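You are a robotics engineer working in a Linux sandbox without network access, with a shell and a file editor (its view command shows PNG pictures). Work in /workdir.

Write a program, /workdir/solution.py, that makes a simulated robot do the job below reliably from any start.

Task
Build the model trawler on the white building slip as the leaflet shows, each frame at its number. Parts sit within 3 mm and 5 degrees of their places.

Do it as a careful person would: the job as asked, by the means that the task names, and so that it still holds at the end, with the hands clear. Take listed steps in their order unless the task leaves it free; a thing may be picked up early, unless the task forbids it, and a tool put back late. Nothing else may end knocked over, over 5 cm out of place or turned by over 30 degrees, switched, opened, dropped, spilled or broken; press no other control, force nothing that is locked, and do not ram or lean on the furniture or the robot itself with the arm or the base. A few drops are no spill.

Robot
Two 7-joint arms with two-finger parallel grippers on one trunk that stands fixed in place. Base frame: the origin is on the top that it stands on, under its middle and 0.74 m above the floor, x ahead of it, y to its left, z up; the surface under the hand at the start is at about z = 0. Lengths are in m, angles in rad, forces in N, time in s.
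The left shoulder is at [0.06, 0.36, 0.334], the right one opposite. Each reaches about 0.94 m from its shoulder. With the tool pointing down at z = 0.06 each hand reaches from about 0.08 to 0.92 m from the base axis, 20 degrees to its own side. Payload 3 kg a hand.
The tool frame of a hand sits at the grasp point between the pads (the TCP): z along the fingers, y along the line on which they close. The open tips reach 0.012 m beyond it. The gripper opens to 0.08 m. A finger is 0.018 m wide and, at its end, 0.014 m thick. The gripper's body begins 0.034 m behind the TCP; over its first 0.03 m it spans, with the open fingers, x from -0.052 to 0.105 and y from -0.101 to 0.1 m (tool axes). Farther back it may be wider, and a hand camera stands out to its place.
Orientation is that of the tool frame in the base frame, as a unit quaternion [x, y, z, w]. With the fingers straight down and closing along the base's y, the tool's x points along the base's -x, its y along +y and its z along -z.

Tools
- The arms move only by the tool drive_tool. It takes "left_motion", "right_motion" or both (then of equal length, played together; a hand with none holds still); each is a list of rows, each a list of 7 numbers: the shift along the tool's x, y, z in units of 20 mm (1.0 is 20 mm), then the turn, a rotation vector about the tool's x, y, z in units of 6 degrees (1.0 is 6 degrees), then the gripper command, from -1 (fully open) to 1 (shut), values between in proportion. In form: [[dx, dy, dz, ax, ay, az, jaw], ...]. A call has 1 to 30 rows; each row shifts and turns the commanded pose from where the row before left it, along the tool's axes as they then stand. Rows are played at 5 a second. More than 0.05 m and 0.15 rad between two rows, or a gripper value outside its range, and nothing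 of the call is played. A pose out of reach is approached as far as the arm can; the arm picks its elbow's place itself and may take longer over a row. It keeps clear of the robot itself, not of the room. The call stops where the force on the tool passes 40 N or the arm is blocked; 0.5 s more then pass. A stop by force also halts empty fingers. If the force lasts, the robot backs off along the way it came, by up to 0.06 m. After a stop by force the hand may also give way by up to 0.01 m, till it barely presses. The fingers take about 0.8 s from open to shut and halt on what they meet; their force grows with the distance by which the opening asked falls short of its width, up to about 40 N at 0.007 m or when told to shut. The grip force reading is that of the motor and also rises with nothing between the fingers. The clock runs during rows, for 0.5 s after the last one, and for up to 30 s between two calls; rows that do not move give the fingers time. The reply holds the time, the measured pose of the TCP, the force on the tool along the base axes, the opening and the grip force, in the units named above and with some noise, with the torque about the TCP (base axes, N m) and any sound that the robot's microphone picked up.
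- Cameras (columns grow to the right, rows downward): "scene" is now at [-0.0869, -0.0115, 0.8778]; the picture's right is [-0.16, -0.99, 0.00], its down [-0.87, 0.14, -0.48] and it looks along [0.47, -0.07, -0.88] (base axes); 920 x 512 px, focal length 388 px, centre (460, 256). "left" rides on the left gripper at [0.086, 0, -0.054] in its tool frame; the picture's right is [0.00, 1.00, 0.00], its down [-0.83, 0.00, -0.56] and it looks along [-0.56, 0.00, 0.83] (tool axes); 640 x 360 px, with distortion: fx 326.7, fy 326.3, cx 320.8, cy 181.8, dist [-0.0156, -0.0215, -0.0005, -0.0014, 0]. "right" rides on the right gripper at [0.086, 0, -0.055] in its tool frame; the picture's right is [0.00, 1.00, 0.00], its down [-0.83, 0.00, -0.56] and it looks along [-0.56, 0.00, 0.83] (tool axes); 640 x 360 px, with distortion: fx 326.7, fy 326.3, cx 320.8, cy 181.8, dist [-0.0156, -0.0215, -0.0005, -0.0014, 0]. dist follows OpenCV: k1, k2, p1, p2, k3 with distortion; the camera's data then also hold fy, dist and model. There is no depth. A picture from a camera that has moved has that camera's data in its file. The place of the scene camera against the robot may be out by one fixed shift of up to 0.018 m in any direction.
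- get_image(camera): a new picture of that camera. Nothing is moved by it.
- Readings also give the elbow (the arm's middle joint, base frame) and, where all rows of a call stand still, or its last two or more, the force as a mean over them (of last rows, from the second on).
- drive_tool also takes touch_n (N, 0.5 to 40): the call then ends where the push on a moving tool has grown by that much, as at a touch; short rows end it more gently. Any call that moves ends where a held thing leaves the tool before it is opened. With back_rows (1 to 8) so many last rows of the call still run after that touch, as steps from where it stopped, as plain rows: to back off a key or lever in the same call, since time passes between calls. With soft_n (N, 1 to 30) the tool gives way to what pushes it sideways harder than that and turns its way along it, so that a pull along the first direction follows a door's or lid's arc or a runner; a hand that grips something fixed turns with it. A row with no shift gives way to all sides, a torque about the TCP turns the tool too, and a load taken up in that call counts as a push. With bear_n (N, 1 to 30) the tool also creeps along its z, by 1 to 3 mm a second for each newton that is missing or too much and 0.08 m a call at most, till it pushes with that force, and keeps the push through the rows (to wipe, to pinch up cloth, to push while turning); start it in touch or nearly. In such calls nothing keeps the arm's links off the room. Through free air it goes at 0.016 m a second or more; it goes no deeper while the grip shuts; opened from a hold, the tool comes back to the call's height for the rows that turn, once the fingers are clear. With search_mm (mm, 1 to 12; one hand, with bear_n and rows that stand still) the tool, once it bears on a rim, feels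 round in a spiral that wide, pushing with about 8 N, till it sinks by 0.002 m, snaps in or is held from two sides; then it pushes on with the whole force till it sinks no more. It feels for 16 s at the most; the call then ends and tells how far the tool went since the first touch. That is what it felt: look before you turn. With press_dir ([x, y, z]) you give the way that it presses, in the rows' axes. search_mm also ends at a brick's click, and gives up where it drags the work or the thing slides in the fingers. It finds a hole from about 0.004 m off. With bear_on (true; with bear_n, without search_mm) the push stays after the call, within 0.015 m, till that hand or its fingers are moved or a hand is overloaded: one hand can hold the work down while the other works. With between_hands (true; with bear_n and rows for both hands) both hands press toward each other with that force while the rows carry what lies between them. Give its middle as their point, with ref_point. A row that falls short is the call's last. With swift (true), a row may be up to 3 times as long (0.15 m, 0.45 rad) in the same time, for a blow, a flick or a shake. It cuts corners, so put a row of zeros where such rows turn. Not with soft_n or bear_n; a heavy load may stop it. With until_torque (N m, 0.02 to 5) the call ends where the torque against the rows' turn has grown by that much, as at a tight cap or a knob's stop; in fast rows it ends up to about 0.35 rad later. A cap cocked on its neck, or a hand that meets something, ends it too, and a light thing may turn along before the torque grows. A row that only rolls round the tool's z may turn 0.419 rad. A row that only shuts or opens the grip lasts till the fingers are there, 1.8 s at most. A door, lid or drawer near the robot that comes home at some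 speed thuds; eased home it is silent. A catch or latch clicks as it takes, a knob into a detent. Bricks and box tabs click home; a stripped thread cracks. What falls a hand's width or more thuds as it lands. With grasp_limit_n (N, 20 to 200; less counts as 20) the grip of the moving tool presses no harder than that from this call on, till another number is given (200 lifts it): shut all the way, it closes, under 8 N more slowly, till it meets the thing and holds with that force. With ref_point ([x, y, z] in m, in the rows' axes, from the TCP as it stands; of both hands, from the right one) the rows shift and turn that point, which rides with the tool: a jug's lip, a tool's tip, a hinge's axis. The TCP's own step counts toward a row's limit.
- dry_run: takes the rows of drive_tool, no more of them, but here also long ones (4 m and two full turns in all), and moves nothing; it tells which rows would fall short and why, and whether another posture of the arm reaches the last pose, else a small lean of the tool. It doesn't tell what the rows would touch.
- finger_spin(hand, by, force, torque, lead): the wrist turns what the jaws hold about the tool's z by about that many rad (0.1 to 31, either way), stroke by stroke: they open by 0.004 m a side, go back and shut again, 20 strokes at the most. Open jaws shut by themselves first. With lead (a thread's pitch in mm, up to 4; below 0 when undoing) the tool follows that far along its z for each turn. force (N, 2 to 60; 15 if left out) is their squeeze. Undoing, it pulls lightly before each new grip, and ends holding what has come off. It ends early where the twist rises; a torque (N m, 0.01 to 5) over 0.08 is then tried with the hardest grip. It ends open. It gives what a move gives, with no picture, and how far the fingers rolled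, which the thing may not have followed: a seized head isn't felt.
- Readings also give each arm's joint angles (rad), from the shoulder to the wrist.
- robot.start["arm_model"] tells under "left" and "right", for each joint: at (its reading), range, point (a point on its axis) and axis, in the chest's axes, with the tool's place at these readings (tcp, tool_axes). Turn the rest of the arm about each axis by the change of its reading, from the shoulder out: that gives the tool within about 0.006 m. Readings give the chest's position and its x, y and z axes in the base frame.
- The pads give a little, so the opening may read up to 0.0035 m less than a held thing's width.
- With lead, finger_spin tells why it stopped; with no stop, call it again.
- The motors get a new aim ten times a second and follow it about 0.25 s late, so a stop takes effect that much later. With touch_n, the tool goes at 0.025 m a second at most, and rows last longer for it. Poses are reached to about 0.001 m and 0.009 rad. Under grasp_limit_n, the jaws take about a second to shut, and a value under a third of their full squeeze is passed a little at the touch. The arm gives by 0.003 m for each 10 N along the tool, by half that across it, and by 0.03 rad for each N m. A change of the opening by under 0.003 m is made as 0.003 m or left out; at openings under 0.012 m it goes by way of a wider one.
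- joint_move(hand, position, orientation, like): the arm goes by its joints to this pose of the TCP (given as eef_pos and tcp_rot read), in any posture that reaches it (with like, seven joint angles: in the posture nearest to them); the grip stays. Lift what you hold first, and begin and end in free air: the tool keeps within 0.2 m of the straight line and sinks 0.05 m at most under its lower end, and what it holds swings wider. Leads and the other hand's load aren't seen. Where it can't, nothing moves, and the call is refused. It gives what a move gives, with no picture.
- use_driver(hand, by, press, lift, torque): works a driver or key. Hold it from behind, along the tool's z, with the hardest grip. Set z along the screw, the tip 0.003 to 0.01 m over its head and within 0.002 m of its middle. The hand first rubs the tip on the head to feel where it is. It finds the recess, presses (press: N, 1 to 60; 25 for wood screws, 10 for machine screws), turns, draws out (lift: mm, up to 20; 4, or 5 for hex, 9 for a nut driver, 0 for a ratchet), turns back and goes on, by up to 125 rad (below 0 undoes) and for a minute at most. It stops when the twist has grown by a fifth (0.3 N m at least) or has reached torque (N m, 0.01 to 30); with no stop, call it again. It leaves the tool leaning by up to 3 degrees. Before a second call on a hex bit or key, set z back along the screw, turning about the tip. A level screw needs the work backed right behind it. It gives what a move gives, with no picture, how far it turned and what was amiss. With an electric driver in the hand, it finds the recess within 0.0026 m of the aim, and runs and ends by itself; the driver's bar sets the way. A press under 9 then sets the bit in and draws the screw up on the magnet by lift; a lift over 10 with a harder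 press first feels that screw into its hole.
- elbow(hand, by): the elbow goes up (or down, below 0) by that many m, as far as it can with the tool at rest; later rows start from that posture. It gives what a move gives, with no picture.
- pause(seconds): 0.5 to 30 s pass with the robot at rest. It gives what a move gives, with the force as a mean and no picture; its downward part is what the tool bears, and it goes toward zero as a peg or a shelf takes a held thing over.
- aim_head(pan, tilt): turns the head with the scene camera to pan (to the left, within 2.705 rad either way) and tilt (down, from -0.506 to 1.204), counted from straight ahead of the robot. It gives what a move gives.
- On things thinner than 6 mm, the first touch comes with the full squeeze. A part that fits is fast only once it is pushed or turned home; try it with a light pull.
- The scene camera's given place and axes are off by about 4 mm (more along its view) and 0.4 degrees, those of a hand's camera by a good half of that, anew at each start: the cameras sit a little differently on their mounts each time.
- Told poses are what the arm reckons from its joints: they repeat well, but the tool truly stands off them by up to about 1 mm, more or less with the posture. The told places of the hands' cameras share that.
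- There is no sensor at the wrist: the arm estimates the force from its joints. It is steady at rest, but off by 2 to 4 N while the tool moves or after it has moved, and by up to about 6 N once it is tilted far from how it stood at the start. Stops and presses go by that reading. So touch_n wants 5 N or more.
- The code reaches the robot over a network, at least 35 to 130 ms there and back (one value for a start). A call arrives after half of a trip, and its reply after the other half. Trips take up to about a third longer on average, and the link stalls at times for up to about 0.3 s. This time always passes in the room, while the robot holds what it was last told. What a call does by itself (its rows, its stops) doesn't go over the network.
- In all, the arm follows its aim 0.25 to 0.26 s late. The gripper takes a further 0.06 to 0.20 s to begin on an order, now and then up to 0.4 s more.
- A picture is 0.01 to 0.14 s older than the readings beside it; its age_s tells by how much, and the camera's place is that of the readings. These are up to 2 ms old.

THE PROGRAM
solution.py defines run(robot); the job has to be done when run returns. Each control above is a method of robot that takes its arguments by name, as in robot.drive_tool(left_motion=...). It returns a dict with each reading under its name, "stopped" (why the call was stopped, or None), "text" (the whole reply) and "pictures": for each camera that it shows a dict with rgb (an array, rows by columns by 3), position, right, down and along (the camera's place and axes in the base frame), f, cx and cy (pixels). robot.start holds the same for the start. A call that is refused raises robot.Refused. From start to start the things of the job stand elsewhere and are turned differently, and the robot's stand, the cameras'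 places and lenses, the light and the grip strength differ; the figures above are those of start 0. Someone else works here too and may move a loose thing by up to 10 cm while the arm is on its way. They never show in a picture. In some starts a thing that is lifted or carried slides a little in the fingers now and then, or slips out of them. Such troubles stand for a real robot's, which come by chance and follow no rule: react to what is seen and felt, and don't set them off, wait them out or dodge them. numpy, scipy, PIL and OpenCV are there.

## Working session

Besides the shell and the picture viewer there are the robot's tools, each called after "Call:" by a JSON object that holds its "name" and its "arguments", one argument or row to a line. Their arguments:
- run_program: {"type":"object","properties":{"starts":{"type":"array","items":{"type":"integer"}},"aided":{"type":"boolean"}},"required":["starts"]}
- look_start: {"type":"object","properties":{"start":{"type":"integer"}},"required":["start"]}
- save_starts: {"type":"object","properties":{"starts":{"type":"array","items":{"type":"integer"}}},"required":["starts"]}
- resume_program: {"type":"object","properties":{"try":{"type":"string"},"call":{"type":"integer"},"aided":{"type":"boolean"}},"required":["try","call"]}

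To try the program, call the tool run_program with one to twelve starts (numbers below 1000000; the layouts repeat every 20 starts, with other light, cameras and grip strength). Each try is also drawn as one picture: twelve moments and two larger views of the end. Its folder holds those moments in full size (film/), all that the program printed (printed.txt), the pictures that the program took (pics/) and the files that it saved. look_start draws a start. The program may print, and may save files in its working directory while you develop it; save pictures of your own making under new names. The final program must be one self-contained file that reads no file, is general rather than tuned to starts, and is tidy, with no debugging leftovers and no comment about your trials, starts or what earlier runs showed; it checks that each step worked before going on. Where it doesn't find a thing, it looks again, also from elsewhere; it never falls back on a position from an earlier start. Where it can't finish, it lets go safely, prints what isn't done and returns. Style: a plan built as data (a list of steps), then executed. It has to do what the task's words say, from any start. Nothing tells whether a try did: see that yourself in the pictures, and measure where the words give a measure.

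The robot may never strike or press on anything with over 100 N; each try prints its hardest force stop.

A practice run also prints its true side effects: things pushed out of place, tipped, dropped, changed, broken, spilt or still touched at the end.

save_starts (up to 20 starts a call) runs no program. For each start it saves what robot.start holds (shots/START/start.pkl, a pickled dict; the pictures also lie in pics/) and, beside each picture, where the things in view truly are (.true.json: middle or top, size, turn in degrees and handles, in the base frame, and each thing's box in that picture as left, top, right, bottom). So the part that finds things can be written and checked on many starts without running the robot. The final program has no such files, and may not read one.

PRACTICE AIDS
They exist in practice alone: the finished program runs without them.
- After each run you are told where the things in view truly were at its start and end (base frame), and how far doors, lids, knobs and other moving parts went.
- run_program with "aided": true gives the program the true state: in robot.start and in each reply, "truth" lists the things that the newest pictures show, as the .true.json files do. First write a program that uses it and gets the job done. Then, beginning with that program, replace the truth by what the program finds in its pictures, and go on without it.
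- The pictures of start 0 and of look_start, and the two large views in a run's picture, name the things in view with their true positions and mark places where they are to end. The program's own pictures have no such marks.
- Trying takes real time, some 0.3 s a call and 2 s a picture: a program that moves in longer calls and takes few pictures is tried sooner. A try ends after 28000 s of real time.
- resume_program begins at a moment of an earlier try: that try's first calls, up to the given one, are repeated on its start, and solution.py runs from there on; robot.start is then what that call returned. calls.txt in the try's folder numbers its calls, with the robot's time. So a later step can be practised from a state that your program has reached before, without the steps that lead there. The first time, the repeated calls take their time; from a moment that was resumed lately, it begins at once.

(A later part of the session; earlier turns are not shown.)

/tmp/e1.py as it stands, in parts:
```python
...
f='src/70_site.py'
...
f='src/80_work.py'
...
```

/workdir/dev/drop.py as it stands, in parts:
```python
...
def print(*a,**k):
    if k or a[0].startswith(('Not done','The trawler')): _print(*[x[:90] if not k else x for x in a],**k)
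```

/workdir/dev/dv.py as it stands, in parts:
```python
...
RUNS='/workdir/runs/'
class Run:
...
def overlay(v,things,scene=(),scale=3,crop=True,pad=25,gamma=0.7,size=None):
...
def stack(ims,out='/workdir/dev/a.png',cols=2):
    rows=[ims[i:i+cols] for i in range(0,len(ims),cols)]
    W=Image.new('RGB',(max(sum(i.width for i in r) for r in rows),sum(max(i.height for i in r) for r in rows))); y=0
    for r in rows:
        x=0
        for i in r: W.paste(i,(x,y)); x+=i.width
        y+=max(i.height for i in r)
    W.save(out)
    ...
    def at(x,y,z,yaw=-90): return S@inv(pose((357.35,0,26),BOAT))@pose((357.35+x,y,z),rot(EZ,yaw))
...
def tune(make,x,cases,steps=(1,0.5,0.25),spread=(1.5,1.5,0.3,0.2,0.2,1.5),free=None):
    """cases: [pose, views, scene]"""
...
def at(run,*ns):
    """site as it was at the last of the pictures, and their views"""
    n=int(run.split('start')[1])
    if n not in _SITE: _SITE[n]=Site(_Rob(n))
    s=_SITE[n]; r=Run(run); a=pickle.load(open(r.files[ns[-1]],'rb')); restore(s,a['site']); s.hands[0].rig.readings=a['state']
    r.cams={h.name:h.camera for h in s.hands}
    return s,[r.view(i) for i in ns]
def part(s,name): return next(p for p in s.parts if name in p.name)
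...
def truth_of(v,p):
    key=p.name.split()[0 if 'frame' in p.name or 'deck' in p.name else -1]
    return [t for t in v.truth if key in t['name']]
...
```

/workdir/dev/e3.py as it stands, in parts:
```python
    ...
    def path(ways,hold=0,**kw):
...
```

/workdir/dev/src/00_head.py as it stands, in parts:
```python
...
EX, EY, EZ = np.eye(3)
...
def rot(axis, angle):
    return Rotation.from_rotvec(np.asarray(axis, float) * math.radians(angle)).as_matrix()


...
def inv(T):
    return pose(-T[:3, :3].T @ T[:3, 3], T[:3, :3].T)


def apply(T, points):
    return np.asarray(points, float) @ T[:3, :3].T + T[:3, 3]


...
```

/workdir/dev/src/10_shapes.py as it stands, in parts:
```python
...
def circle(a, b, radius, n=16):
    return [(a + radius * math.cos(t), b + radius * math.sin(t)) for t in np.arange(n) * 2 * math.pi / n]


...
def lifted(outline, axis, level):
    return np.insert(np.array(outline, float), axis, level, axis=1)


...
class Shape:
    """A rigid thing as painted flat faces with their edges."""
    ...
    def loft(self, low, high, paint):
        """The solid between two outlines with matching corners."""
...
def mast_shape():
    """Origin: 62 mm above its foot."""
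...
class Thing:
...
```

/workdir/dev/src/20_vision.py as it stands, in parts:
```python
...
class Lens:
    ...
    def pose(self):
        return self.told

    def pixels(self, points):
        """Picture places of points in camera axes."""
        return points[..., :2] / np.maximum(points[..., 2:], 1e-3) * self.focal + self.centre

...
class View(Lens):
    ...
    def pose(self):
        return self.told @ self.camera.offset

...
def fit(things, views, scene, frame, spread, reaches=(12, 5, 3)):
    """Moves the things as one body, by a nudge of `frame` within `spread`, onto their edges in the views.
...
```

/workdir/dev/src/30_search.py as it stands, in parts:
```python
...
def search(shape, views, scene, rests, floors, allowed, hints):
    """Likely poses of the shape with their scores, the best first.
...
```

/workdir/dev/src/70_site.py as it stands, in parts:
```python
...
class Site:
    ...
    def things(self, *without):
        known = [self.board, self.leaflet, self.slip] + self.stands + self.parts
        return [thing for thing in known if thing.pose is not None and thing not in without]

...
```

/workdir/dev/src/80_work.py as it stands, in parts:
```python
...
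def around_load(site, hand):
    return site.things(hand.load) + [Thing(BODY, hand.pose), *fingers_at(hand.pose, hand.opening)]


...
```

View /workdir/dev/a.png

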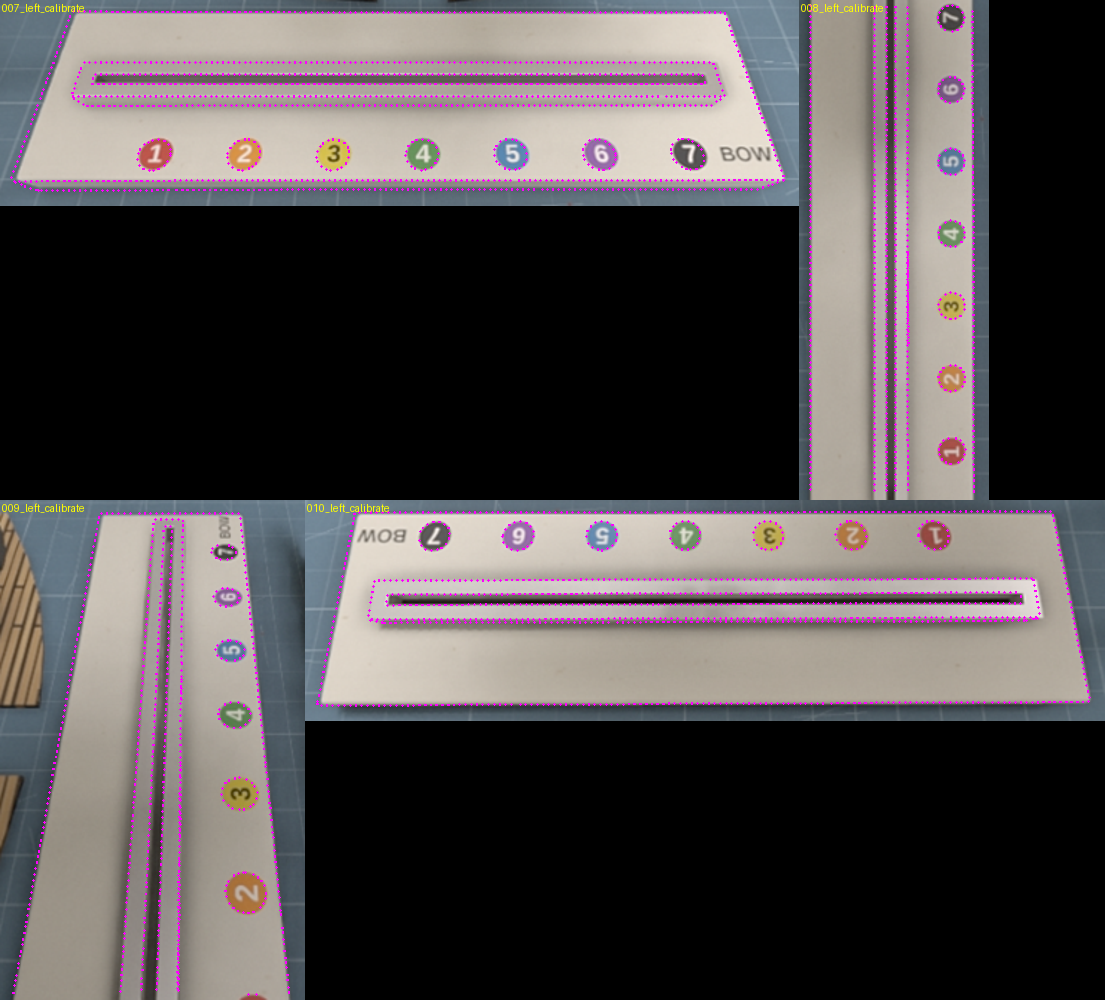

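```bash
cd /workdir/dev && cat lg.py; for r in 030 031 032 033 034 035 036 037; do python3 lg.py $r 2>/dev/null; done | grep -E "==|mast|wheelhouse|deck|stringer" | grep -B1 -E "T[0-9]+ |SUSP" | grep -v "^--" | cut -c1-260 | head -90
```

```text
"""compact digest of a run's log: lg.py run [step-substring]"""
import sys,re,glob
sq=lambda s:re.sub(r'\s+',' ',s).replace('[ ','[').replace(' ]',']')
def r1(s): return '['+' '.join(f'{float(x):.1f}' for x in s.split())+']'
def digest(run):
    L=open(f'{run}/log.txt').read().split('\n'); why=''; out=[]; fits=[]; n=0
    for l in L:
        l=sq(l); m=re.match(r'#(\d+) t(\d+) (.*)',l)
        if not m: continue
        c,t,x=m.groups()
        if x.startswith('=== STEP'): out.append(f'\n#{c} {x[9:].replace("seat the ","")}:')
        elif x.startswith('SNAP'): why=x.split()[3]; n=x.split()[1]; fits=[]; loads=[]
        elif x.startswith('PLAN '): out.append(re.search(r'(left|right)',x).group(1)[0].upper())
        elif x.startswith('FIT'):
            m=re.match(r'FIT (.*) s(\S+) m(\S+) n(\d+) d \[(.*?)\]',x); fits.append((float(m.group(2)),float(m.group(3)),r1(m.group(5))))
            if why=='pick_up' and (fits[-1][0]<0.55 or fits[-1][1]<0.55) or m.group(1)=='hull' and (fits[-1][0]<0.48 or fits[-1][1]<0.45): out.append(f'{m.group(1)[:4]}?{n}{fits[-1][:2]}')
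        elif x.startswith('LOAD'):
            m=re.match(r'LOAD \d s(\S+) m(\S+) n\d+ merit (\S+) off (\S+) d \[(.*?)\] \[(.*?)\]',x); loads.append((float(m.group(3)),m.group(4),r1(m.group(5)),m.group(6).split()[1]))
        elif x.startswith('SITS') or x.startswith('MEASURE_LOAD'):
            if 'False' in x or x[0]=='M': out.append(f"{'SUSP' if x[0]=='S' else 'MEAS'+x[13]}{n}({loads[0][0]:.2f}"+''.join(f'>{b[0]:.2f} {b[2]} {b[3]}deg' for b in loads[1:])+')')
        elif re.match('d[TS] ',x) and (x[1]=='S' or re.search(r'w[\d.]+ \S',x)):
            m=re.search(r'err \[(.*?)\]',x)
            if x[1]=='S': out.append('S')
            elif out[-1]!='S': out.append('T%.0f'%(float(m.group(1).split()[2])-1.5))
            else: out[-1]='S.'
        elif x.startswith('!!'): out.append(f'!!#{c}/{n}'+x[9:])
        elif x.startswith('>>') and 'let_go' not in x: out.append(x.replace(' ',''))
        elif x.startswith('IS_SEATED') and ('False' in x or fits[-1][0]<0.48): out.append(f"{'UNSEATED' if 'False' in x else 'seated?'}{n}{fits[-1]}")
        elif x.endswith('False') or x.endswith('None'): out.append(x.split()[0]+'=no')
    return ' '.join(out)+f' t={t}'
if __name__=='__main__':
    for run in sorted(glob.glob(f'/workdir/runs/{sys.argv[1]}'+('*' if '_' not in sys.argv[1] else ''))):
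        rows=digest(run).split('\n')
        if len(sys.argv)<3: rows=[r for r in rows if not re.fullmatch(r'(#\d+ [^:]*:( [LR]( T-?\d+)?( S\.?)?)? ?)?',r)]
        print('==',run.split('/')[-1]); print('\n'.join(rows))
#293 aft deck: R hull?53(0.0, 0.0) >>inspect_load MEAST55(0.64>0.68 [-0.1 -0.1 0.6] 0.04deg) hull?56(0.0, 0.0) 
#385 mast: R SUSP67(0.50>0.59 [0.1 0.7 -1.8] -2.18deg) >>inspect_load MEAST69(0.53>0.56 [0.2 0.8 -0.5] -0.11deg) 
== 033_start1019
#285 starboard stringer: L hull?53(0.42, 0.89) T0 
== 033_start205
#331 wheelhouse: L T6 T7 T6 T6 T6 T6 T7 T7 T6 T6 T6 T6 T6 T7 T6 T6 T6 INSERT=no >>inspect_load MEAST57(0.44>0.50 [-0.1 1.4 1.2] 2.09deg) T1 
== 033_start208
#360 wheelhouse: R T5 T-0 
== 033_start213
#339 wheelhouse: R SUSP59(0.50>0.57 [0.2 0.5 -3.5] -0.78deg) >>inspect_load MEAST61(0.50>0.57 [0.3 0.5 -3.7] -0.5deg) T1 
== 033_start216
#335 wheelhouse: R T6 T2 
#365 mast: R SUSP57(0.33>0.59 [-0.6 1.0 -7.8] -1.76deg) >>inspect_load hull?59(0.47, 0.72) MEAST59(0.34>0.57 [-0.5 0.6 -8.0] -1.03deg) UNSEATED61(0.58, 0.95, '[2.8 -0.6 0.2 0.2 4.8 -0.2]') UNSEATED63(0.65, 0.94, '[2.7 0.5 -1.1 -0.2 5.4 -0.1]') !!#404/63 the ma
== 033_start217
#344 wheelhouse: R hull?54(0.47, 0.63) T0 
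#134 inspect_boat: UNSEATED2(0.66, 0.9, '[2.5 -0.9 -0.9 2.1 5.3 -0.0]') hull?4(0.46, 0.66) UNSEATED4(0.74, 0.95, '[3.1 -0.7 -1.1 2.2 5.8 0.0]') !!#144/4 the mast does not sit in its place 
#144 mast: R SUSP10(0.48>0.55 [0.1 1.4 -1.6] -3.15deg) >>inspect_load MEAST12(0.47>0.52 [0.1 0.6 2.8] -0.67deg) PLAN_PUT=no >>hand_over !!#174/12 the mast has to be laid down and taken anew 
#174 mast: >>set_down T6 R SUSP18(0.50>0.56 [-0.0 0.9 -1.8] -2.26deg) >>inspect_load MEAST20(0.47>0.49 [0.2 -0.2 2.0] -0.33deg) 
#225 port stringer: L hull?41(0.46, 0.82) 
#330 wheelhouse: R T5 T-0 
== 037_start213
#302 starboard stringer: L T7 T7 T2 
#382 wheelhouse: R T3 T3 T3 T3 T3 T3 T3 T3 T3 T3 T3 
#259 starboard stringer: R hull?43(0.42, 0.91) 
#315 fore deck: R T5 T-0 
#369 mast: R SUSP57(0.57>0.63 [-0.6 1.1 -0.8] -2.45deg) >>inspect_load MEAST59(0.56>0.62 [-0.8 -0.7 0.7] -2.83deg) 
== 037_start304
#333 wheelhouse: R T7 T7 T0 
#290 aft deck: R hull?49(0.46, 0.66) 
#339 wheelhouse: R T6 T-0 
== 037_start309
#254 starboard stringer: R SUSP43(0.83>0.89 [-0.7 -0.5 -3.5] 3.54deg) >>inspect_load hull?45(0.4, 0.75) hull?45(0.47, 0.75) hull?45(0.06, 0.35) MEAST45(0.69>0.72 [-0.4 0.3 1.0] -1.02deg) hull?45(0.47, 0.74) hull?46(0.47, 0.9) 
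#343 wheelhouse: R T6 T-0 
#339 wheelhouse: R PLAN_PUT=no >>hand_over !!#358/58 the wheelhouse has to be laid down and taken anew 
#358 wheelhouse: >>set_down T4 R SUSP64(0.41>0.58 [-0.1 0.5 -5.2] 0.75deg) >>inspect_load MEAST66(0.14>0.61 [0.4 0.3 -5.6] 1.08deg) 
== 037_start319
#309 fore deck: L SUSP52(0.35>0.66 [0.1 0.4 -4.0] -0.57deg) >>inspect_load MEAST54(0.39>0.64 [0.2 0.5 -3.7] -0.33deg) 
#341 wheelhouse: R T0 seated?61(0.45, 0.73, '[-0.2 -1.9 0.8 -1.4 0.1 -0.2]') 
#374 mast: R SUSP63(0.32>0.32 [-0.5 -8.0 1.5] 18.7deg) >>inspect_load MEAST65(0.57>0.54 [0.0 -0.6 1.0] 0.09deg) T4 
```

```bash
cd /workdir/dev && export OMP_NUM_THREADS=1 OPENBLAS_NUM_THREADS=1 && cat > t4.py <<'E'
exec(open('dv.py').read())
import re
ims=[]
for run in sorted(glob.glob(RUNS+'03[78]_*')):
    L=open(run+'/log.txt').read(); run=os.path.basename(run)
    m=re.search(r'SNAP (\d+) \w+ seat  TRUE mast (d.*?tilt \d+).*\n.*LOAD (.*)\n.*LOAD (.*)',L)
    if not m: continue
    print(run,m.group(2),'|',m.group(3)[:32],'|',m.group(4))
    s,(v,)=at(run,int(m.group(1))); p=part(s,'mast')
    if len(ims)<16:
        c=v.pixels(apply(inv(v.pose)@p.pose,(0,0,-48))).astype(int); v.name=run[-3:]
        ims.append(overlay(v,[p],around_load(s,s.holder),scale=4,crop=(*(c-(20,35)),*(c+(20,50)))))
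stack(ims,cols=8)
E
python3 t4.py
```

```text
037_start208 d[-0.2  1.  -1.5] yaw -141.0 tilt 0 | 1 s0.55 m0.92 n92 merit 0.53 off | 1 s0.46 m0.93 n95 merit 0.44 off 3.3 d [-0.48  1.05  1.  ] [-0.01 -2.55  0.  ]
037_start213 d[ 0.1  1.4 -1. ] yaw 11.0 tilt 0 | 1 s0.61 m0.89 n82 merit 0.57 off | 1 s0.59 m0.88 n80 merit 0.56 off 0.6 d [-0.09  0.01  0.54] [-0.02  0.17 -0.  ]
037_start217 d[ 0.1  1.2 -0.6] yaw -109.0 tilt 1 | 1 s0.44 m0.91 n102 merit 0.42 of | 1 s0.36 m0.91 n103 merit 0.34 off 4.5 d [-0.73  1.39  1.51] [ 0.08 -3.47 -0.  ]
037_start300 d[-0.1  1.3 -1.1] yaw -136.0 tilt 1 | 1 s0.60 m0.92 n111 merit 0.57 of | 1 s0.66 m0.93 n115 merit 0.63 off 3.2 d [-0.63  1.07 -0.78] [ 0.13 -2.45  0.01]
037_start301 d[ 0.7  0.7 -0.3] yaw -144.0 tilt 1 | 1 s0.60 m0.92 n91 merit 0.57 off | 1 s0.59 m0.93 n100 merit 0.57 off 3.0 d [ 0.03  0.94 -0.88] [ 0.08 -2.41  0.  ]
037_start302 d[-0.3  0.6 -0.6] yaw 54.0 tilt 0 | 1 s0.59 m0.90 n92 merit 0.56 off | 1 s0.61 m0.90 n92 merit 0.57 off 1.3 d [0.03 0.45 0.99] [ 0.04 -0.41  0.  ]
037_start303 d[ 0.9  0.4 -0.8] yaw 167.0 tilt 1 | 1 s0.45 m0.90 n101 merit 0.43 of | 1 s0.40 m0.27 n111 merit 0.21 off 9.8 d [ 0.24 -3.22 -2.01] [-0.04  8.19  0.  ]
037_start304 d[ 0.5  1.4 -0.7] yaw -51.0 tilt 0 | 1 s0.58 m0.92 n95 merit 0.56 off | 1 s0.54 m0.92 n93 merit 0.52 off 3.8 d [ 0.21  1.27 -0.1 ] [-0.06 -3.18  0.  ]
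037_start306 d[-0.6 -0.2 -0.7] yaw -162.0 tilt 0 | 1 s0.59 m0.93 n89 merit 0.57 off | 1 s0.63 m0.93 n92 merit 0.61 off 4.3 d [-0.03  1.36 -1.67] [-0.02 -3.28 -0.  ]
037_start309 d[ 0.1  1.1 -1.2] yaw -12.0 tilt 0 | 1 s0.52 m0.88 n94 merit 0.49 off | 1 s0.45 m0.83 n106 merit 0.41 off 4.0 d [-0.31 -0.89 -2.34] [0.03 3.09 0.  ]
037_start318 d[-0.7  1.3 -0.8] yaw -138.0 tilt 1 | 1 s0.54 m0.93 n94 merit 0.52 off | 1 s0.60 m0.94 n93 merit 0.58 off 1.8 d [-0.2   0.63  0.9 ] [-0.1 -1.2 -0. ]
037_start319 d[ 0.3  0.2 -0.1] yaw -5.0 tilt 1 | 1 s0.49 m0.42 n91 merit 0.32 off | 1 s0.37 m0.76 n117 merit 0.32 off 23.1 d [-0.47 -8.    1.49] [-0.07 18.7  -0.  ]
038_start405 d[ 0.1  0.6 -1.3] yaw 171.0 tilt 0 | 1 s0.48 m0.90 n97 merit 0.46 off | 1 s0.44 m0.91 n92 merit 0.42 off 5.1 d [-0.28  1.64  0.97] [ 0.05 -4.15 -0.  ]
038_start407 d[ 0.   0.6 -0.7] yaw -126.0 tilt 1 | 1 s0.53 m0.94 n96 merit 0.52 off | 1 s0.42 m0.77 n135 merit 0.37 off 25.0 d [-0.69 -8.56  1.08] [-0.12 20.45  0.02]
038_start410 d[ 0.2  0.5 -1.4] yaw 176.0 tilt 0 | 1 s0.46 m0.92 n97 merit 0.44 off | 1 s0.52 m0.33 n101 merit 0.30 off 3.4 d [-0.16 -0.72 -2.47] [0.02 2.1  0.  ]
038_start411 d[ 0.3  0.8 -0.9] yaw 0.0 tilt 0 | 1 s0.41 m0.91 n96 merit 0.39 off | 1 s0.58 m0.92 n93 merit 0.55 off 2.2 d [-0.1   0.79  0.37] [ 0.05 -1.77  0.  ]
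038_start412 d[ 0.2  1.3 -1. ] yaw 91.0 tilt 0 | 1 s0.50 m0.88 n97 merit 0.47 off | 1 s0.48 m0.88 n95 merit 0.45 off 2.9 d [-0.11  0.93  1.49] [ 0.07 -1.99 -0.  ]
038_start414 d[ 0.3  1.2 -0.6] yaw -122.0 tilt 0 | 1 s0.52 m0.90 n106 merit 0.49 of | 1 s0.63 m0.93 n108 merit 0.61 off 3.4 d [ 0.47  1.2  -0.66] [ 0.06 -2.63  0.  ]
038_start415 d[ 0.2  0.6 -1.1] yaw 4.0 tilt 0 | 1 s0.46 m0.90 n102 merit 0.43 of | 1 s0.47 m0.89 n101 merit 0.45 off 0.8 d [-0.02 -0.17  0.32] [0.02 0.64 0.  ]
038_start416 d[ 0.3  0.9 -1.1] yaw 91.0 tilt 1 | 1 s0.46 m0.90 n105 merit 0.44 of | 1 s0.42 m0.81 n114 merit 0.38 off 12.4 d [ 0.35 -4.27 -0.73] [ 0.04 10.23 -0.  ]
038_start428 d[-0.   0.8 -0.5] yaw -117.0 tilt 1 | 1 s0.59 m0.91 n102 merit 0.56 of | 1 s0.62 m0.91 n101 merit 0.60 off 1.2 d [-0.35  0.39  0.23] [ 0.12 -0.91  0.  ]
038_start433 d[-0.3  0.8 -0.6] yaw 14.0 tilt 1 | 1 s0.46 m0.93 n144 merit 0.44 of | 1 s0.43 m0.89 n152 merit 0.41 off 7.6 d [-0.95 -2.25 -2.26] [0.08 6.4  0.01]
038_start437 d[ 0.3  0.3 -1.3] yaw 79.0 tilt 1 | 1 s0.58 m0.91 n101 merit 0.55 of | 1 s0.56 m0.92 n103 merit 0.54 off 2.1 d [-0.28  0.73 -0.56] [ 0.03 -1.61 -0.  ]
038_start439 d[ 0.2  1.  -0.2] yaw 0.0 tilt 0 | 1 s0.65 m0.91 n97 merit 0.61 off | 1 s0.71 m0.90 n99 merit 0.67 off 1.3 d [ 0.08  0.46 -0.12] [ 0.05 -0.97  0.01]
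```

View /workdir/dev/a.png

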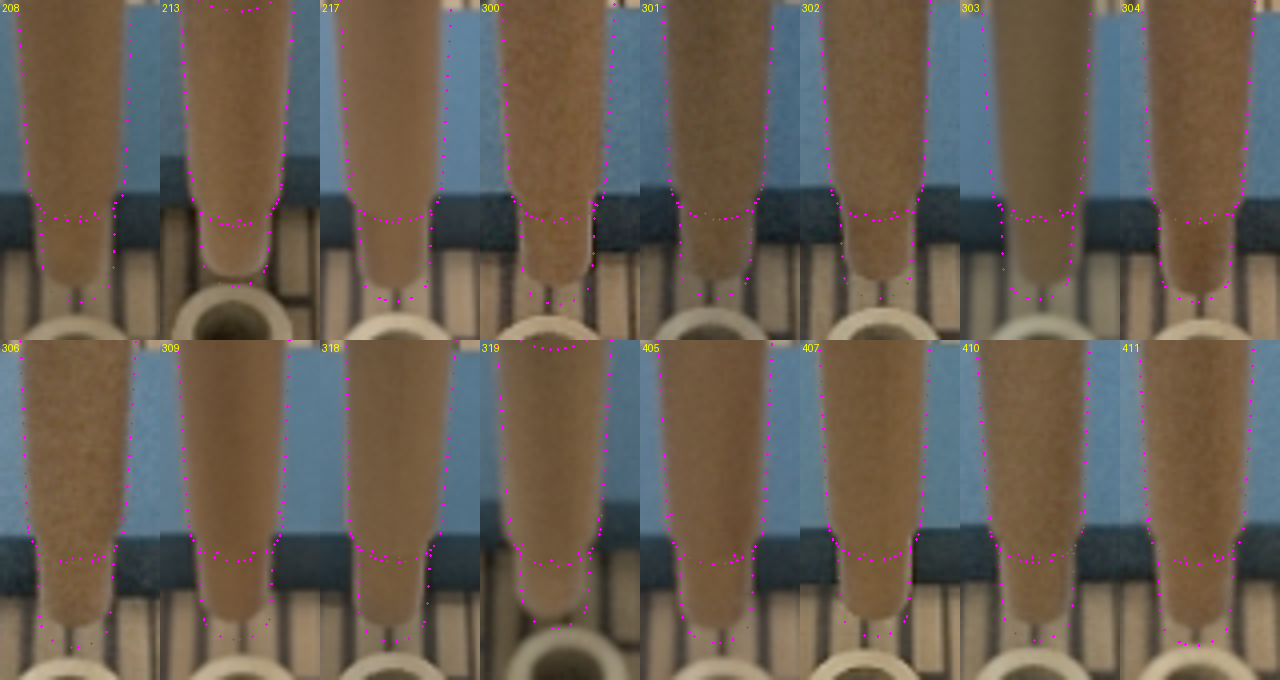

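```bash
cd /workdir/dev && export OMP_NUM_THREADS=1 OPENBLAS_NUM_THREADS=1 && cat > t5.py <<'E'
exec(open('dv.py').read())
import re
ims=[];ims2=[]
for run in sorted(glob.glob(RUNS+'03[78]_*'))[:8]:
    L=open(run+'/log.txt').read(); run=os.path.basename(run)
    m=re.search(r'SNAP (\d+) \w+ reach_for  TRUE mast (d.*?tilt \d+).*\n(.*)',L)
    s,(v,)=at(run,int(m.group(1))); p=part(s,'mast'); t=truth_of(v,p)[0]
    print(run,t['centre'],m.group(3)[12:])
    p.pose=pose((487.35,t['centre'][1]*1000,72))
    c=v.pixels(apply(inv(v.pose)@p.pose,(0,0,-10))).astype(int); v.name=run[-3:]
    ims.append(overlay(v,[p],s.things(p),scale=4,crop=(*(c-(20,60)),*(c+(20,65)))))
    n=int(re.findall(r'SNAP (\d+) \w+ seat  TRUE mast',L)[-1])
    s,(v,)=at(run,n); p=part(s,'mast')
    c=v.pixels(apply(inv(v.pose)@p.pose,(0,0,0))).astype(int); v.name=run[-3:]
    ims2.append(overlay(v,[p],s.things(p),scale=4,crop=(*(c-(20,70)),*(c+(20,75)))))
stack(ims+ims2,cols=8)
E
python3 t5.py
```

```text
037_start208 [0.488, -0.325, 0.055] FIT mast s0.67 m0.89 n135 d [ 1.22 -0.32 -0.03  0.14 -0.02  0.38] [ 488.2 -325.    55.9] yaw 0.4 tilt 0.1
037_start213 [0.487, -0.425, 0.055] FIT mast s0.69 m0.94 n132 d [-0.56  0.35 -0.02 -0.07 -0.01  0.19] [ 486.3 -425.3   56. ] yaw 0.2 tilt 0.1
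037_start217 [0.487, -0.225, 0.055] FIT mast s0.66 m0.90 n135 d [-0.35  0.02  0.01 -0.   -0.03 -0.28] [ 486.1 -225.7   55.9] yaw -0.3 tilt 0.0
037_start300 [0.487, -0.325, 0.055] FIT mast s0.73 m0.91 n138 d [ 0.12 -0.4   0.02  0.07 -0.09  0.14] [ 487.3 -325.5   55.9] yaw 0.1 tilt 0.1
037_start301 [0.487, -0.325, 0.055] FIT mast s0.69 m0.89 n134 d [ 1.13 -0.72  0.01  0.02  0.02  0.27] [ 486.9 -325.    56.1] yaw 0.3 tilt 0.0
037_start302 [0.487, -0.225, 0.055] FIT mast s0.62 m0.92 n136 d [-0.31  1.54 -0.06 -0.06 -0.04  0.22] [ 486.3 -223.9   55.9] yaw 0.2 tilt 0.1
037_start303 [0.487, -0.225, 0.055] FIT mast s0.66 m0.88 n136 d [ 0.68  0.35 -0.01  0.01  0.01 -0.01] [ 487.  -225.2   56. ] yaw -0.0 tilt 0.0
037_start304 [0.487, -0.225, 0.055] FIT mast s0.73 m0.92 n137 d [-1.28 -0.45 -0.05 -0.05 -0.17 -0.18] [ 486.4 -225.7   55.7] yaw -0.2 tilt 0.2
```

View /workdir/dev/a.png

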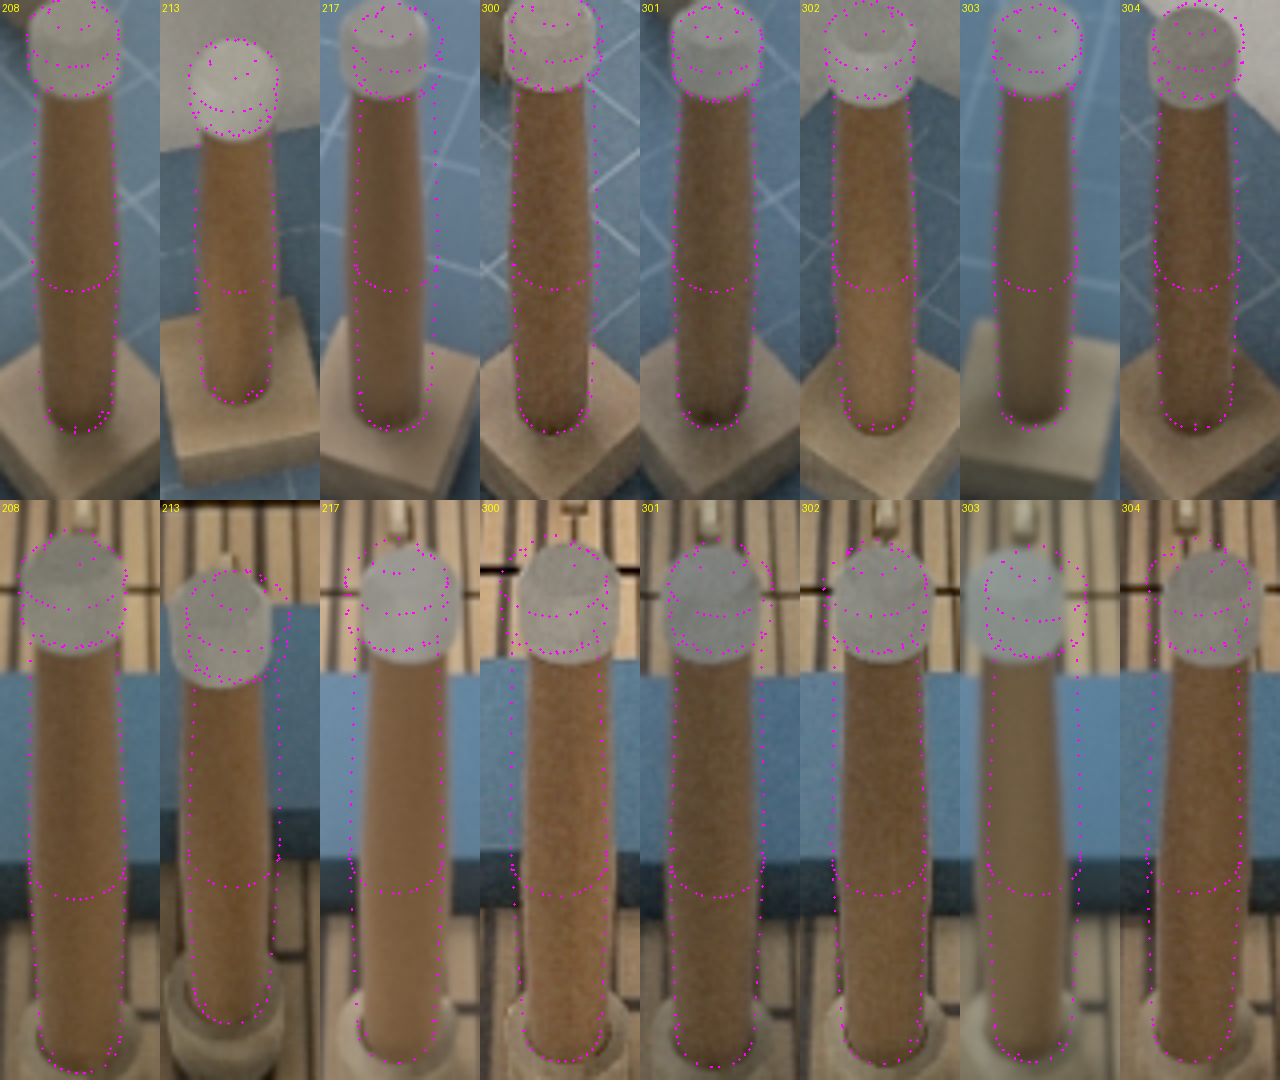

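```bash
cd /workdir/dev && export OMP_NUM_THREADS=1 OPENBLAS_NUM_THREADS=1 && cat > t6.py <<'E'
exec(open('dv.py').read())
import re,copy
def make(rt,zc,rp,zs,ds,r,zt,ru,zl,rl,zk,rk):
    s=Shape()
    profile=[(0,rt,"spar"),(zc,rp,"spar"),(zs-max(ds,0.1),rp,"spar"),(zs,r,"spar"),(zt,r,"spar"),(zl-0.3,ru,"white"),(zl,rl,"white"),(min(zk,89.8),rl,"white"),(90,rk,None)]
    for (z0,r0,paint),(z1,r1,_) in zip(profile,profile[1:]):
        s.loft(lifted(circle(0,0,r0),2,z0-62),lifted(circle(0,0,r1),2,z1-62),paint)
    return s
cases=[];kinds=[]
for run in sorted(glob.glob(RUNS+'03[78]_*')):
    L=open(run+'/log.txt').read(); run=os.path.basename(run)
    for kind in ('reach_for','seat'):
        m=re.search(r'SNAP (\d+) \w+ '+kind+'  TRUE mast',L)
        s,(v,)=at(run,int(m.group(1))); p=part(s,'mast'); t=truth_of(v,p)[0]; c=np.array(t['centre'])*1000
        yaw=math.degrees(math.atan2(v.hand_pose[1,0],v.hand_pose[0,0]))
        if kind=='seat': T=pose(c+17*EZ,rot(EZ,yaw)); sc=around_load(s,s.holder)
        else: T=pose((487.35,c[1],72),rot(EZ,yaw)); sc=s.things(p)
        cases.append([T,[v],[Thing(x.shape,x.pose.copy()) for x in sc]]); kinds.append(kind)
T0=[c[0] for c in cases]
x=dict(rt=2.8,zc=3,rp=4,zs=16,ds=0.5,r=5,zt=52,ru=3.3,zl=83.5,rl=4.2,zk=88,rk=2.5)
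for st in (0.5,0.5,0.25,0.1):
    for c,T in zip(cases,T0): c[0]=fit([Thing(make(**x),T)],c[1],c[2],T,(0.3,1,0.1,0.7,0.1,0),(5,3)).pose
    x=tune(make,x,cases,steps=(st,),spread=None)
for kind in ('reach_for','seat'):
    for name,shape in (('old',mast_shape()),('new',make(**x))):
        F=[fit([Thing(shape,T)],c[1],c[2],T,(2,2,0.3,0.3,0.3,0)) for c,T,k in zip(cases,T0,kinds) if k==kind]
        print(kind,name,np.mean([f.change for f in F],0),np.std([f.change for f in F],0),np.mean([f.support for f in F]))
E
time python3 t6.py
```

```text
0.589 {'rt': 2.3, 'zc': 2.5, 'rp': 4, 'zs': 16, 'ds': 0.5, 'r': 5, 'zt': 51.5, 'ru': 3.3, 'zl': 84.5, 'rl': 4.2, 'zk': 90.0, 'rk': 2.5}
0.62 {'rt': 2.3, 'zc': 2.5, 'rp': 4, 'zs': 16, 'ds': 0.5, 'r': 5, 'zt': 51.0, 'ru': 3.3, 'zl': 84.5, 'rl': 4.2, 'zk': 90.0, 'rk': 2.5}
0.623 {'rt': 2.3, 'zc': 2.25, 'rp': 4, 'zs': 15.75, 'ds': 0.5, 'r': 5, 'zt': 51.0, 'ru': 3.3, 'zl': 84.5, 'rl': 4.2, 'zk': 90.0, 'rk': 2.5}
0.623 {'rt': 2.3, 'zc': 2.25, 'rp': 4, 'zs': 15.95, 'ds': 0.5, 'r': 5, 'zt': 51.0, 'ru': 3.3, 'zl': 84.5, 'rl': 4.2, 'zk': 90.0, 'rk': 2.5}
reach_for old [ 0.38 -0.17 -0.01  0.05 -0.   -0.  ] [0.54 0.49 0.03 0.06 0.06 0.  ] 0.6474598473687606
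reach_for new [ 0.21 -0.17  0.    0.05 -0.06 -0.  ] [0.52 0.5  0.03 0.06 0.05 0.  ] 0.683987554395246
seat old [-0.74 -0.31  0.02  0.13  0.02 -0.  ] [1.07 0.38 0.05 0.22 0.04 0.  ] 0.5322815430902559
seat new [ 0.03 -0.33 -0.    0.14 -0.02 -0.  ] [0.8  0.38 0.05 0.28 0.06 0.  ] 0.594164679254142
real	0m45.632s
user	0m44.967s
sys	0m0.699s
```

```bash
cd /workdir/dev && export OMP_NUM_THREADS=1 OPENBLAS_NUM_THREADS=1 && sed -i 's/def make(rt,zc,rp,zs,ds,r,zt,ru,zl,rl,zk,rk)/def make(rt,zc,rp,zs,ds,r,zt,ru,zl,rl,zk,rk,dz)/; s/(min(zk,89.8),rl,"white"),(90,rk,None)/(zk,rl,"white"),(zk+max(dz,0.1),rk,None)/; s/^x=dict.*/x=dict(rt=2.3,zc=2.3,rp=4,zs=16,ds=0.5,r=5,zt=51,ru=3.3,zl=84.5,rl=4.2,zk=89,rk=2.5,dz=2)/' t6.py && time python3 t6.py; sed -n 1,110p src/10_shapes.py
```

```text
0.603 {'rt': 2.3, 'zc': 2.3, 'rp': 4, 'zs': 16, 'ds': 0.5, 'r': 5, 'zt': 51, 'ru': 3.3, 'zl': 84.5, 'rl': 4.2, 'zk': 89.5, 'rk': 2.5, 'dz': 2}
0.609 {'rt': 2.3, 'zc': 2.3, 'rp': 4, 'zs': 16, 'ds': 0.5, 'r': 5, 'zt': 51, 'ru': 3.3, 'zl': 84.5, 'rl': 4.2, 'zk': 89.5, 'rk': 2.5, 'dz': 2}
0.609 {'rt': 2.3, 'zc': 2.3, 'rp': 4, 'zs': 15.75, 'ds': 0.5, 'r': 5, 'zt': 51, 'ru': 3.3, 'zl': 84.5, 'rl': 4.2, 'zk': 89.5, 'rk': 2.5, 'dz': 2}
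0.617 {'rt': 2.3, 'zc': 2.3, 'rp': 4, 'zs': 15.75, 'ds': 0.5, 'r': 5, 'zt': 51, 'ru': 3.1999999999999997, 'zl': 84.5, 'rl': 4.3, 'zk': 89.5, 'rk': 2.5, 'dz': 2.1}
reach_for old [ 0.37 -0.17 -0.01  0.05 -0.   -0.  ] [0.54 0.49 0.03 0.06 0.06 0.  ] 0.647705102980728
reach_for new [ 0.1  -0.17  0.01  0.05 -0.08 -0.  ] [0.53 0.5  0.03 0.06 0.05 0.  ] 0.668732153480804
seat old [-0.82 -0.31  0.02  0.14  0.01 -0.  ] [1.04 0.38 0.05 0.19 0.04 0.  ] 0.531530648771084
seat new [ 0.06 -0.33  0.01  0.13 -0.02 -0.  ] [0.76 0.4  0.06 0.26 0.07 0.  ] 0.5844102500571252
# ------------------------------------------------------------------ shapes

# A paint's tints (log red/green, log blue/green) run from pale to full, with a scatter around that line.
# Its log brightness against white lies between the last two numbers.
PAINTS = {
    "mat": ((-0.22, 0.18), (-0.30, 0.22), 0.025, -1.5, -0.5),
    "white": ((0.01, -0.04), (-0.01, 0.03), 0.025, -0.8, 0.1),
    "wood": ((0.09, -0.15), (0.16, -0.33), 0.025, -1.6, -0.1),
    "deck": ((0.17, -0.22), (0.24, -0.38), 0.025, -1.5, -0.3),
    "brown": ((0.17, -0.01), (0.42, -0.24), 0.035, -2.2, -0.5),
    "spar": ((0.27, -0.31), (0.38, -0.54), 0.030, -1.5, -0.8),
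    "navy": ((-0.30, 0.21), (-0.52, 0.29), 0.025, -1.7, -0.7),
    "brass": ((0.14, -0.40), (0.22, -0.78), 0.030, -1.3, -0.2),
    "glass": ((-0.03, 0.02), (-0.20, 0.16), 0.025, -1.6, -1.0),
    "door": ((0.08, -0.06), (0.20, -0.14), 0.025, -1.8, -1.1),
    "black": ((0.00, 0.00), (-0.04, 0.06), 0.025, -2.2, -0.9),
    "red": ((0.30, 0.00), (1.05, -0.11), 0.035, -1.3, -0.3),
    "orange": ((0.26, -0.20), (0.50, -0.85), 0.045, -1.0, -0.1),
    "yellow": ((0.06, -0.42), (0.12, -1.30), 0.025, -1.3, -0.1),
    "green": ((-0.15, -0.14), (-0.57, -0.60), 0.040, -1.3, -0.3),
    "blue": ((-0.27, 0.28), (-0.64, 0.45), 0.025, -1.1, -0.2),
    "purple": ((0.09, 0.20), (0.40, 0.70), 0.035, -1.1, -0.2),
}
PAINT_NO = {name: i for i, name in enumerate(PAINTS)}
UNKNOWN = PAINT_NO[None] = len(PAINTS)
LABELS = ("red", "orange", "yellow", "green", "blue", "purple", "black")


def rect(a0, a1, b0, b1):
    return [(a0, b0), (a1, b0), (a1, b1), (a0, b1)]


def circle(a, b, radius, n=16):
    return [(a + radius * math.cos(t), b + radius * math.sin(t)) for t in np.arange(n) * 2 * math.pi / n]


def mirrored(half, axis):
    """Closes an outline of which one half is given."""
    half = np.array(half, float)
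    other = half[::-1].copy()
    other[:, axis] *= -1
    return np.vstack([half, other])


def lifted(outline, axis, level):
    return np.insert(np.array(outline, float), axis, level, axis=1)


def area_vector(corners):
    return np.cross(corners, np.roll(corners, -1, 0)).sum(0) / 2


class Shape:
    """A rigid thing as painted flat faces with their edges."""

    def __init__(self):
        self.faces, self.edges, self.solid = [], [], []

    def _face(self, corners, outward, paint, solid):
        normal = unit(area_vector(corners))
        self.faces.append((corners, normal * np.sign(normal @ outward), PAINT_NO[paint]))
        self.solid.append(solid)
        return len(self.faces) - 1

    def loft(self, low, high, paint):
        """The solid between two outlines with matching corners."""
        up = unit(area_vector(low))
        if up @ (high[0] - low[0]) < 0:
            low, high, up = low[::-1], high[::-1], -up
        bottom, top = self._face(low, -up, paint, True), self._face(high, up, paint, True)
        pairs = list(zip(range(len(low)), np.roll(range(len(low)), -1)))
        sides = [self._face(np.array([low[i], low[j], high[j], high[i]]),
                            np.cross(low[j] - low[i], up), paint, True) for i, j in pairs]
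        for i, j in pairs:
            self.edges += [(low[i], low[j], bottom, sides[i]), (high[i], high[j], top, sides[i]),
                           (low[j], high[j], sides[i], sides[j])]
        return self

    def prism(self, outline, axis, low, high, paint):
        return self.loft(lifted(outline, axis, low), lifted(outline, axis, high), paint)

    def box(self, x0, x1, y0, y1, z0, z1, paint):
        return self.prism(rect(x0, x1, y0, y1), 2, z0, z1, paint)

    def patch(self, outline, axis, level, side, paint):
        """A sticker, window or hole on a face that looks along side * axis."""
        corners = lifted(outline, axis, level + 0.05 * side)
        face = self._face(corners, side * np.eye(3)[axis], paint, False)
        self.edges += [(a, b, face, face) for a, b in zip(corners, np.roll(corners, -1, 0))]
        return self

    @cached_property
    def table(self):
        """Corners, each face's first corner, normals, edge ends, edge faces and which edges are sharp."""
        corners = np.vstack([f[0] for f in self.faces])
        starts = np.cumsum([0] + [len(f[0]) for f in self.faces])
        normals = np.array([f[1] for f in self.faces])
        ends = np.array([e[:2] for e in self.edges])
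        sides = np.array([e[2:] for e in self.edges])
        sharp = (sides[:, 0] == sides[:, 1]) | ((normals[sides[:, 0]] * normals[sides[:, 1]]).sum(1) < 0.75)
        return corners, starts, normals, ends, sides, sharp

    @cached_property
    def outline(self):
        """Points along the solid's edges."""
        points = np.vstack([a + np.linspace(0, 1, 2 + int(np.linalg.norm(b - a) / 6))[:, None] * (b - a)
                            for a, b, face, _ in self.edges if self.solid[face]])
        return points[np.unique(np.floor(points / 3.9), axis=0, return_index=True)[1]]

    @cached_property
real	0m44.455s
user	0m43.521s
sys	0m0.986s
```

```bash
cd /workdir/dev && rm -rf src_old7 && cp -r src src_old7 && cat ed.py build.sh && ls *.py | tr '\n' ' ' && cat hooks.py 2>/dev/null | head -120
```

```text
def sub(f,a,b,n=1):
    f='/workdir/dev/'+f; s=open(f).read(); assert s.count(a)>=1,(f,a); s=s.replace(a,b) if n==0 else s.replace(a,b,n); open(f,'w').write(s)
def cut(f,a,b,new):
    f='/workdir/dev/'+f; s=open(f).read(); i=s.index(a); j=s.index(b,i) if b else len(s); open(f,'w').write(s[:i]+new+s[j:])
#!/bin/bash
# build.sh [final]
cd /workdir/dev
if [ "$1" = final ]; then cat src/*.py > ../solution.py; else (cat src/*.py debug.py; echo '_hook()'; [ -n "$1" ] && cat $1) > ../solution.py; fi
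python3 -c "compile(open('/workdir/solution.py').read(),'s','exec')"; wc -l ../solution.py
a1.py a2.py a3.py a4.py a5.py b1.py b2.py b3.py c1.py c2.py c3.py c4.py debug.py drop.py dv.py e1.py e2.py e3.py e4.py e5.py e6.py e7.py e8.py ed.py fake.py g1.py g2.py g3.py g4.py g5.py g6.py g7.py kin0.py lg.py m1.py m2.py mkres.py mlib.py mont.py q.py t1.py t2.py t3.py t4.py t5.py t6.py tr.py u1.py u10.py u11.py u12.py u13.py u2.py u3.py u4.py u5.py u6.py u7.py u8.py u9.py vis0.py w1.py w2.py w3.py w4.py w5.py x1.py xlib.py y1.py y2.py y3.py y4.py y5.py z1.py 
```

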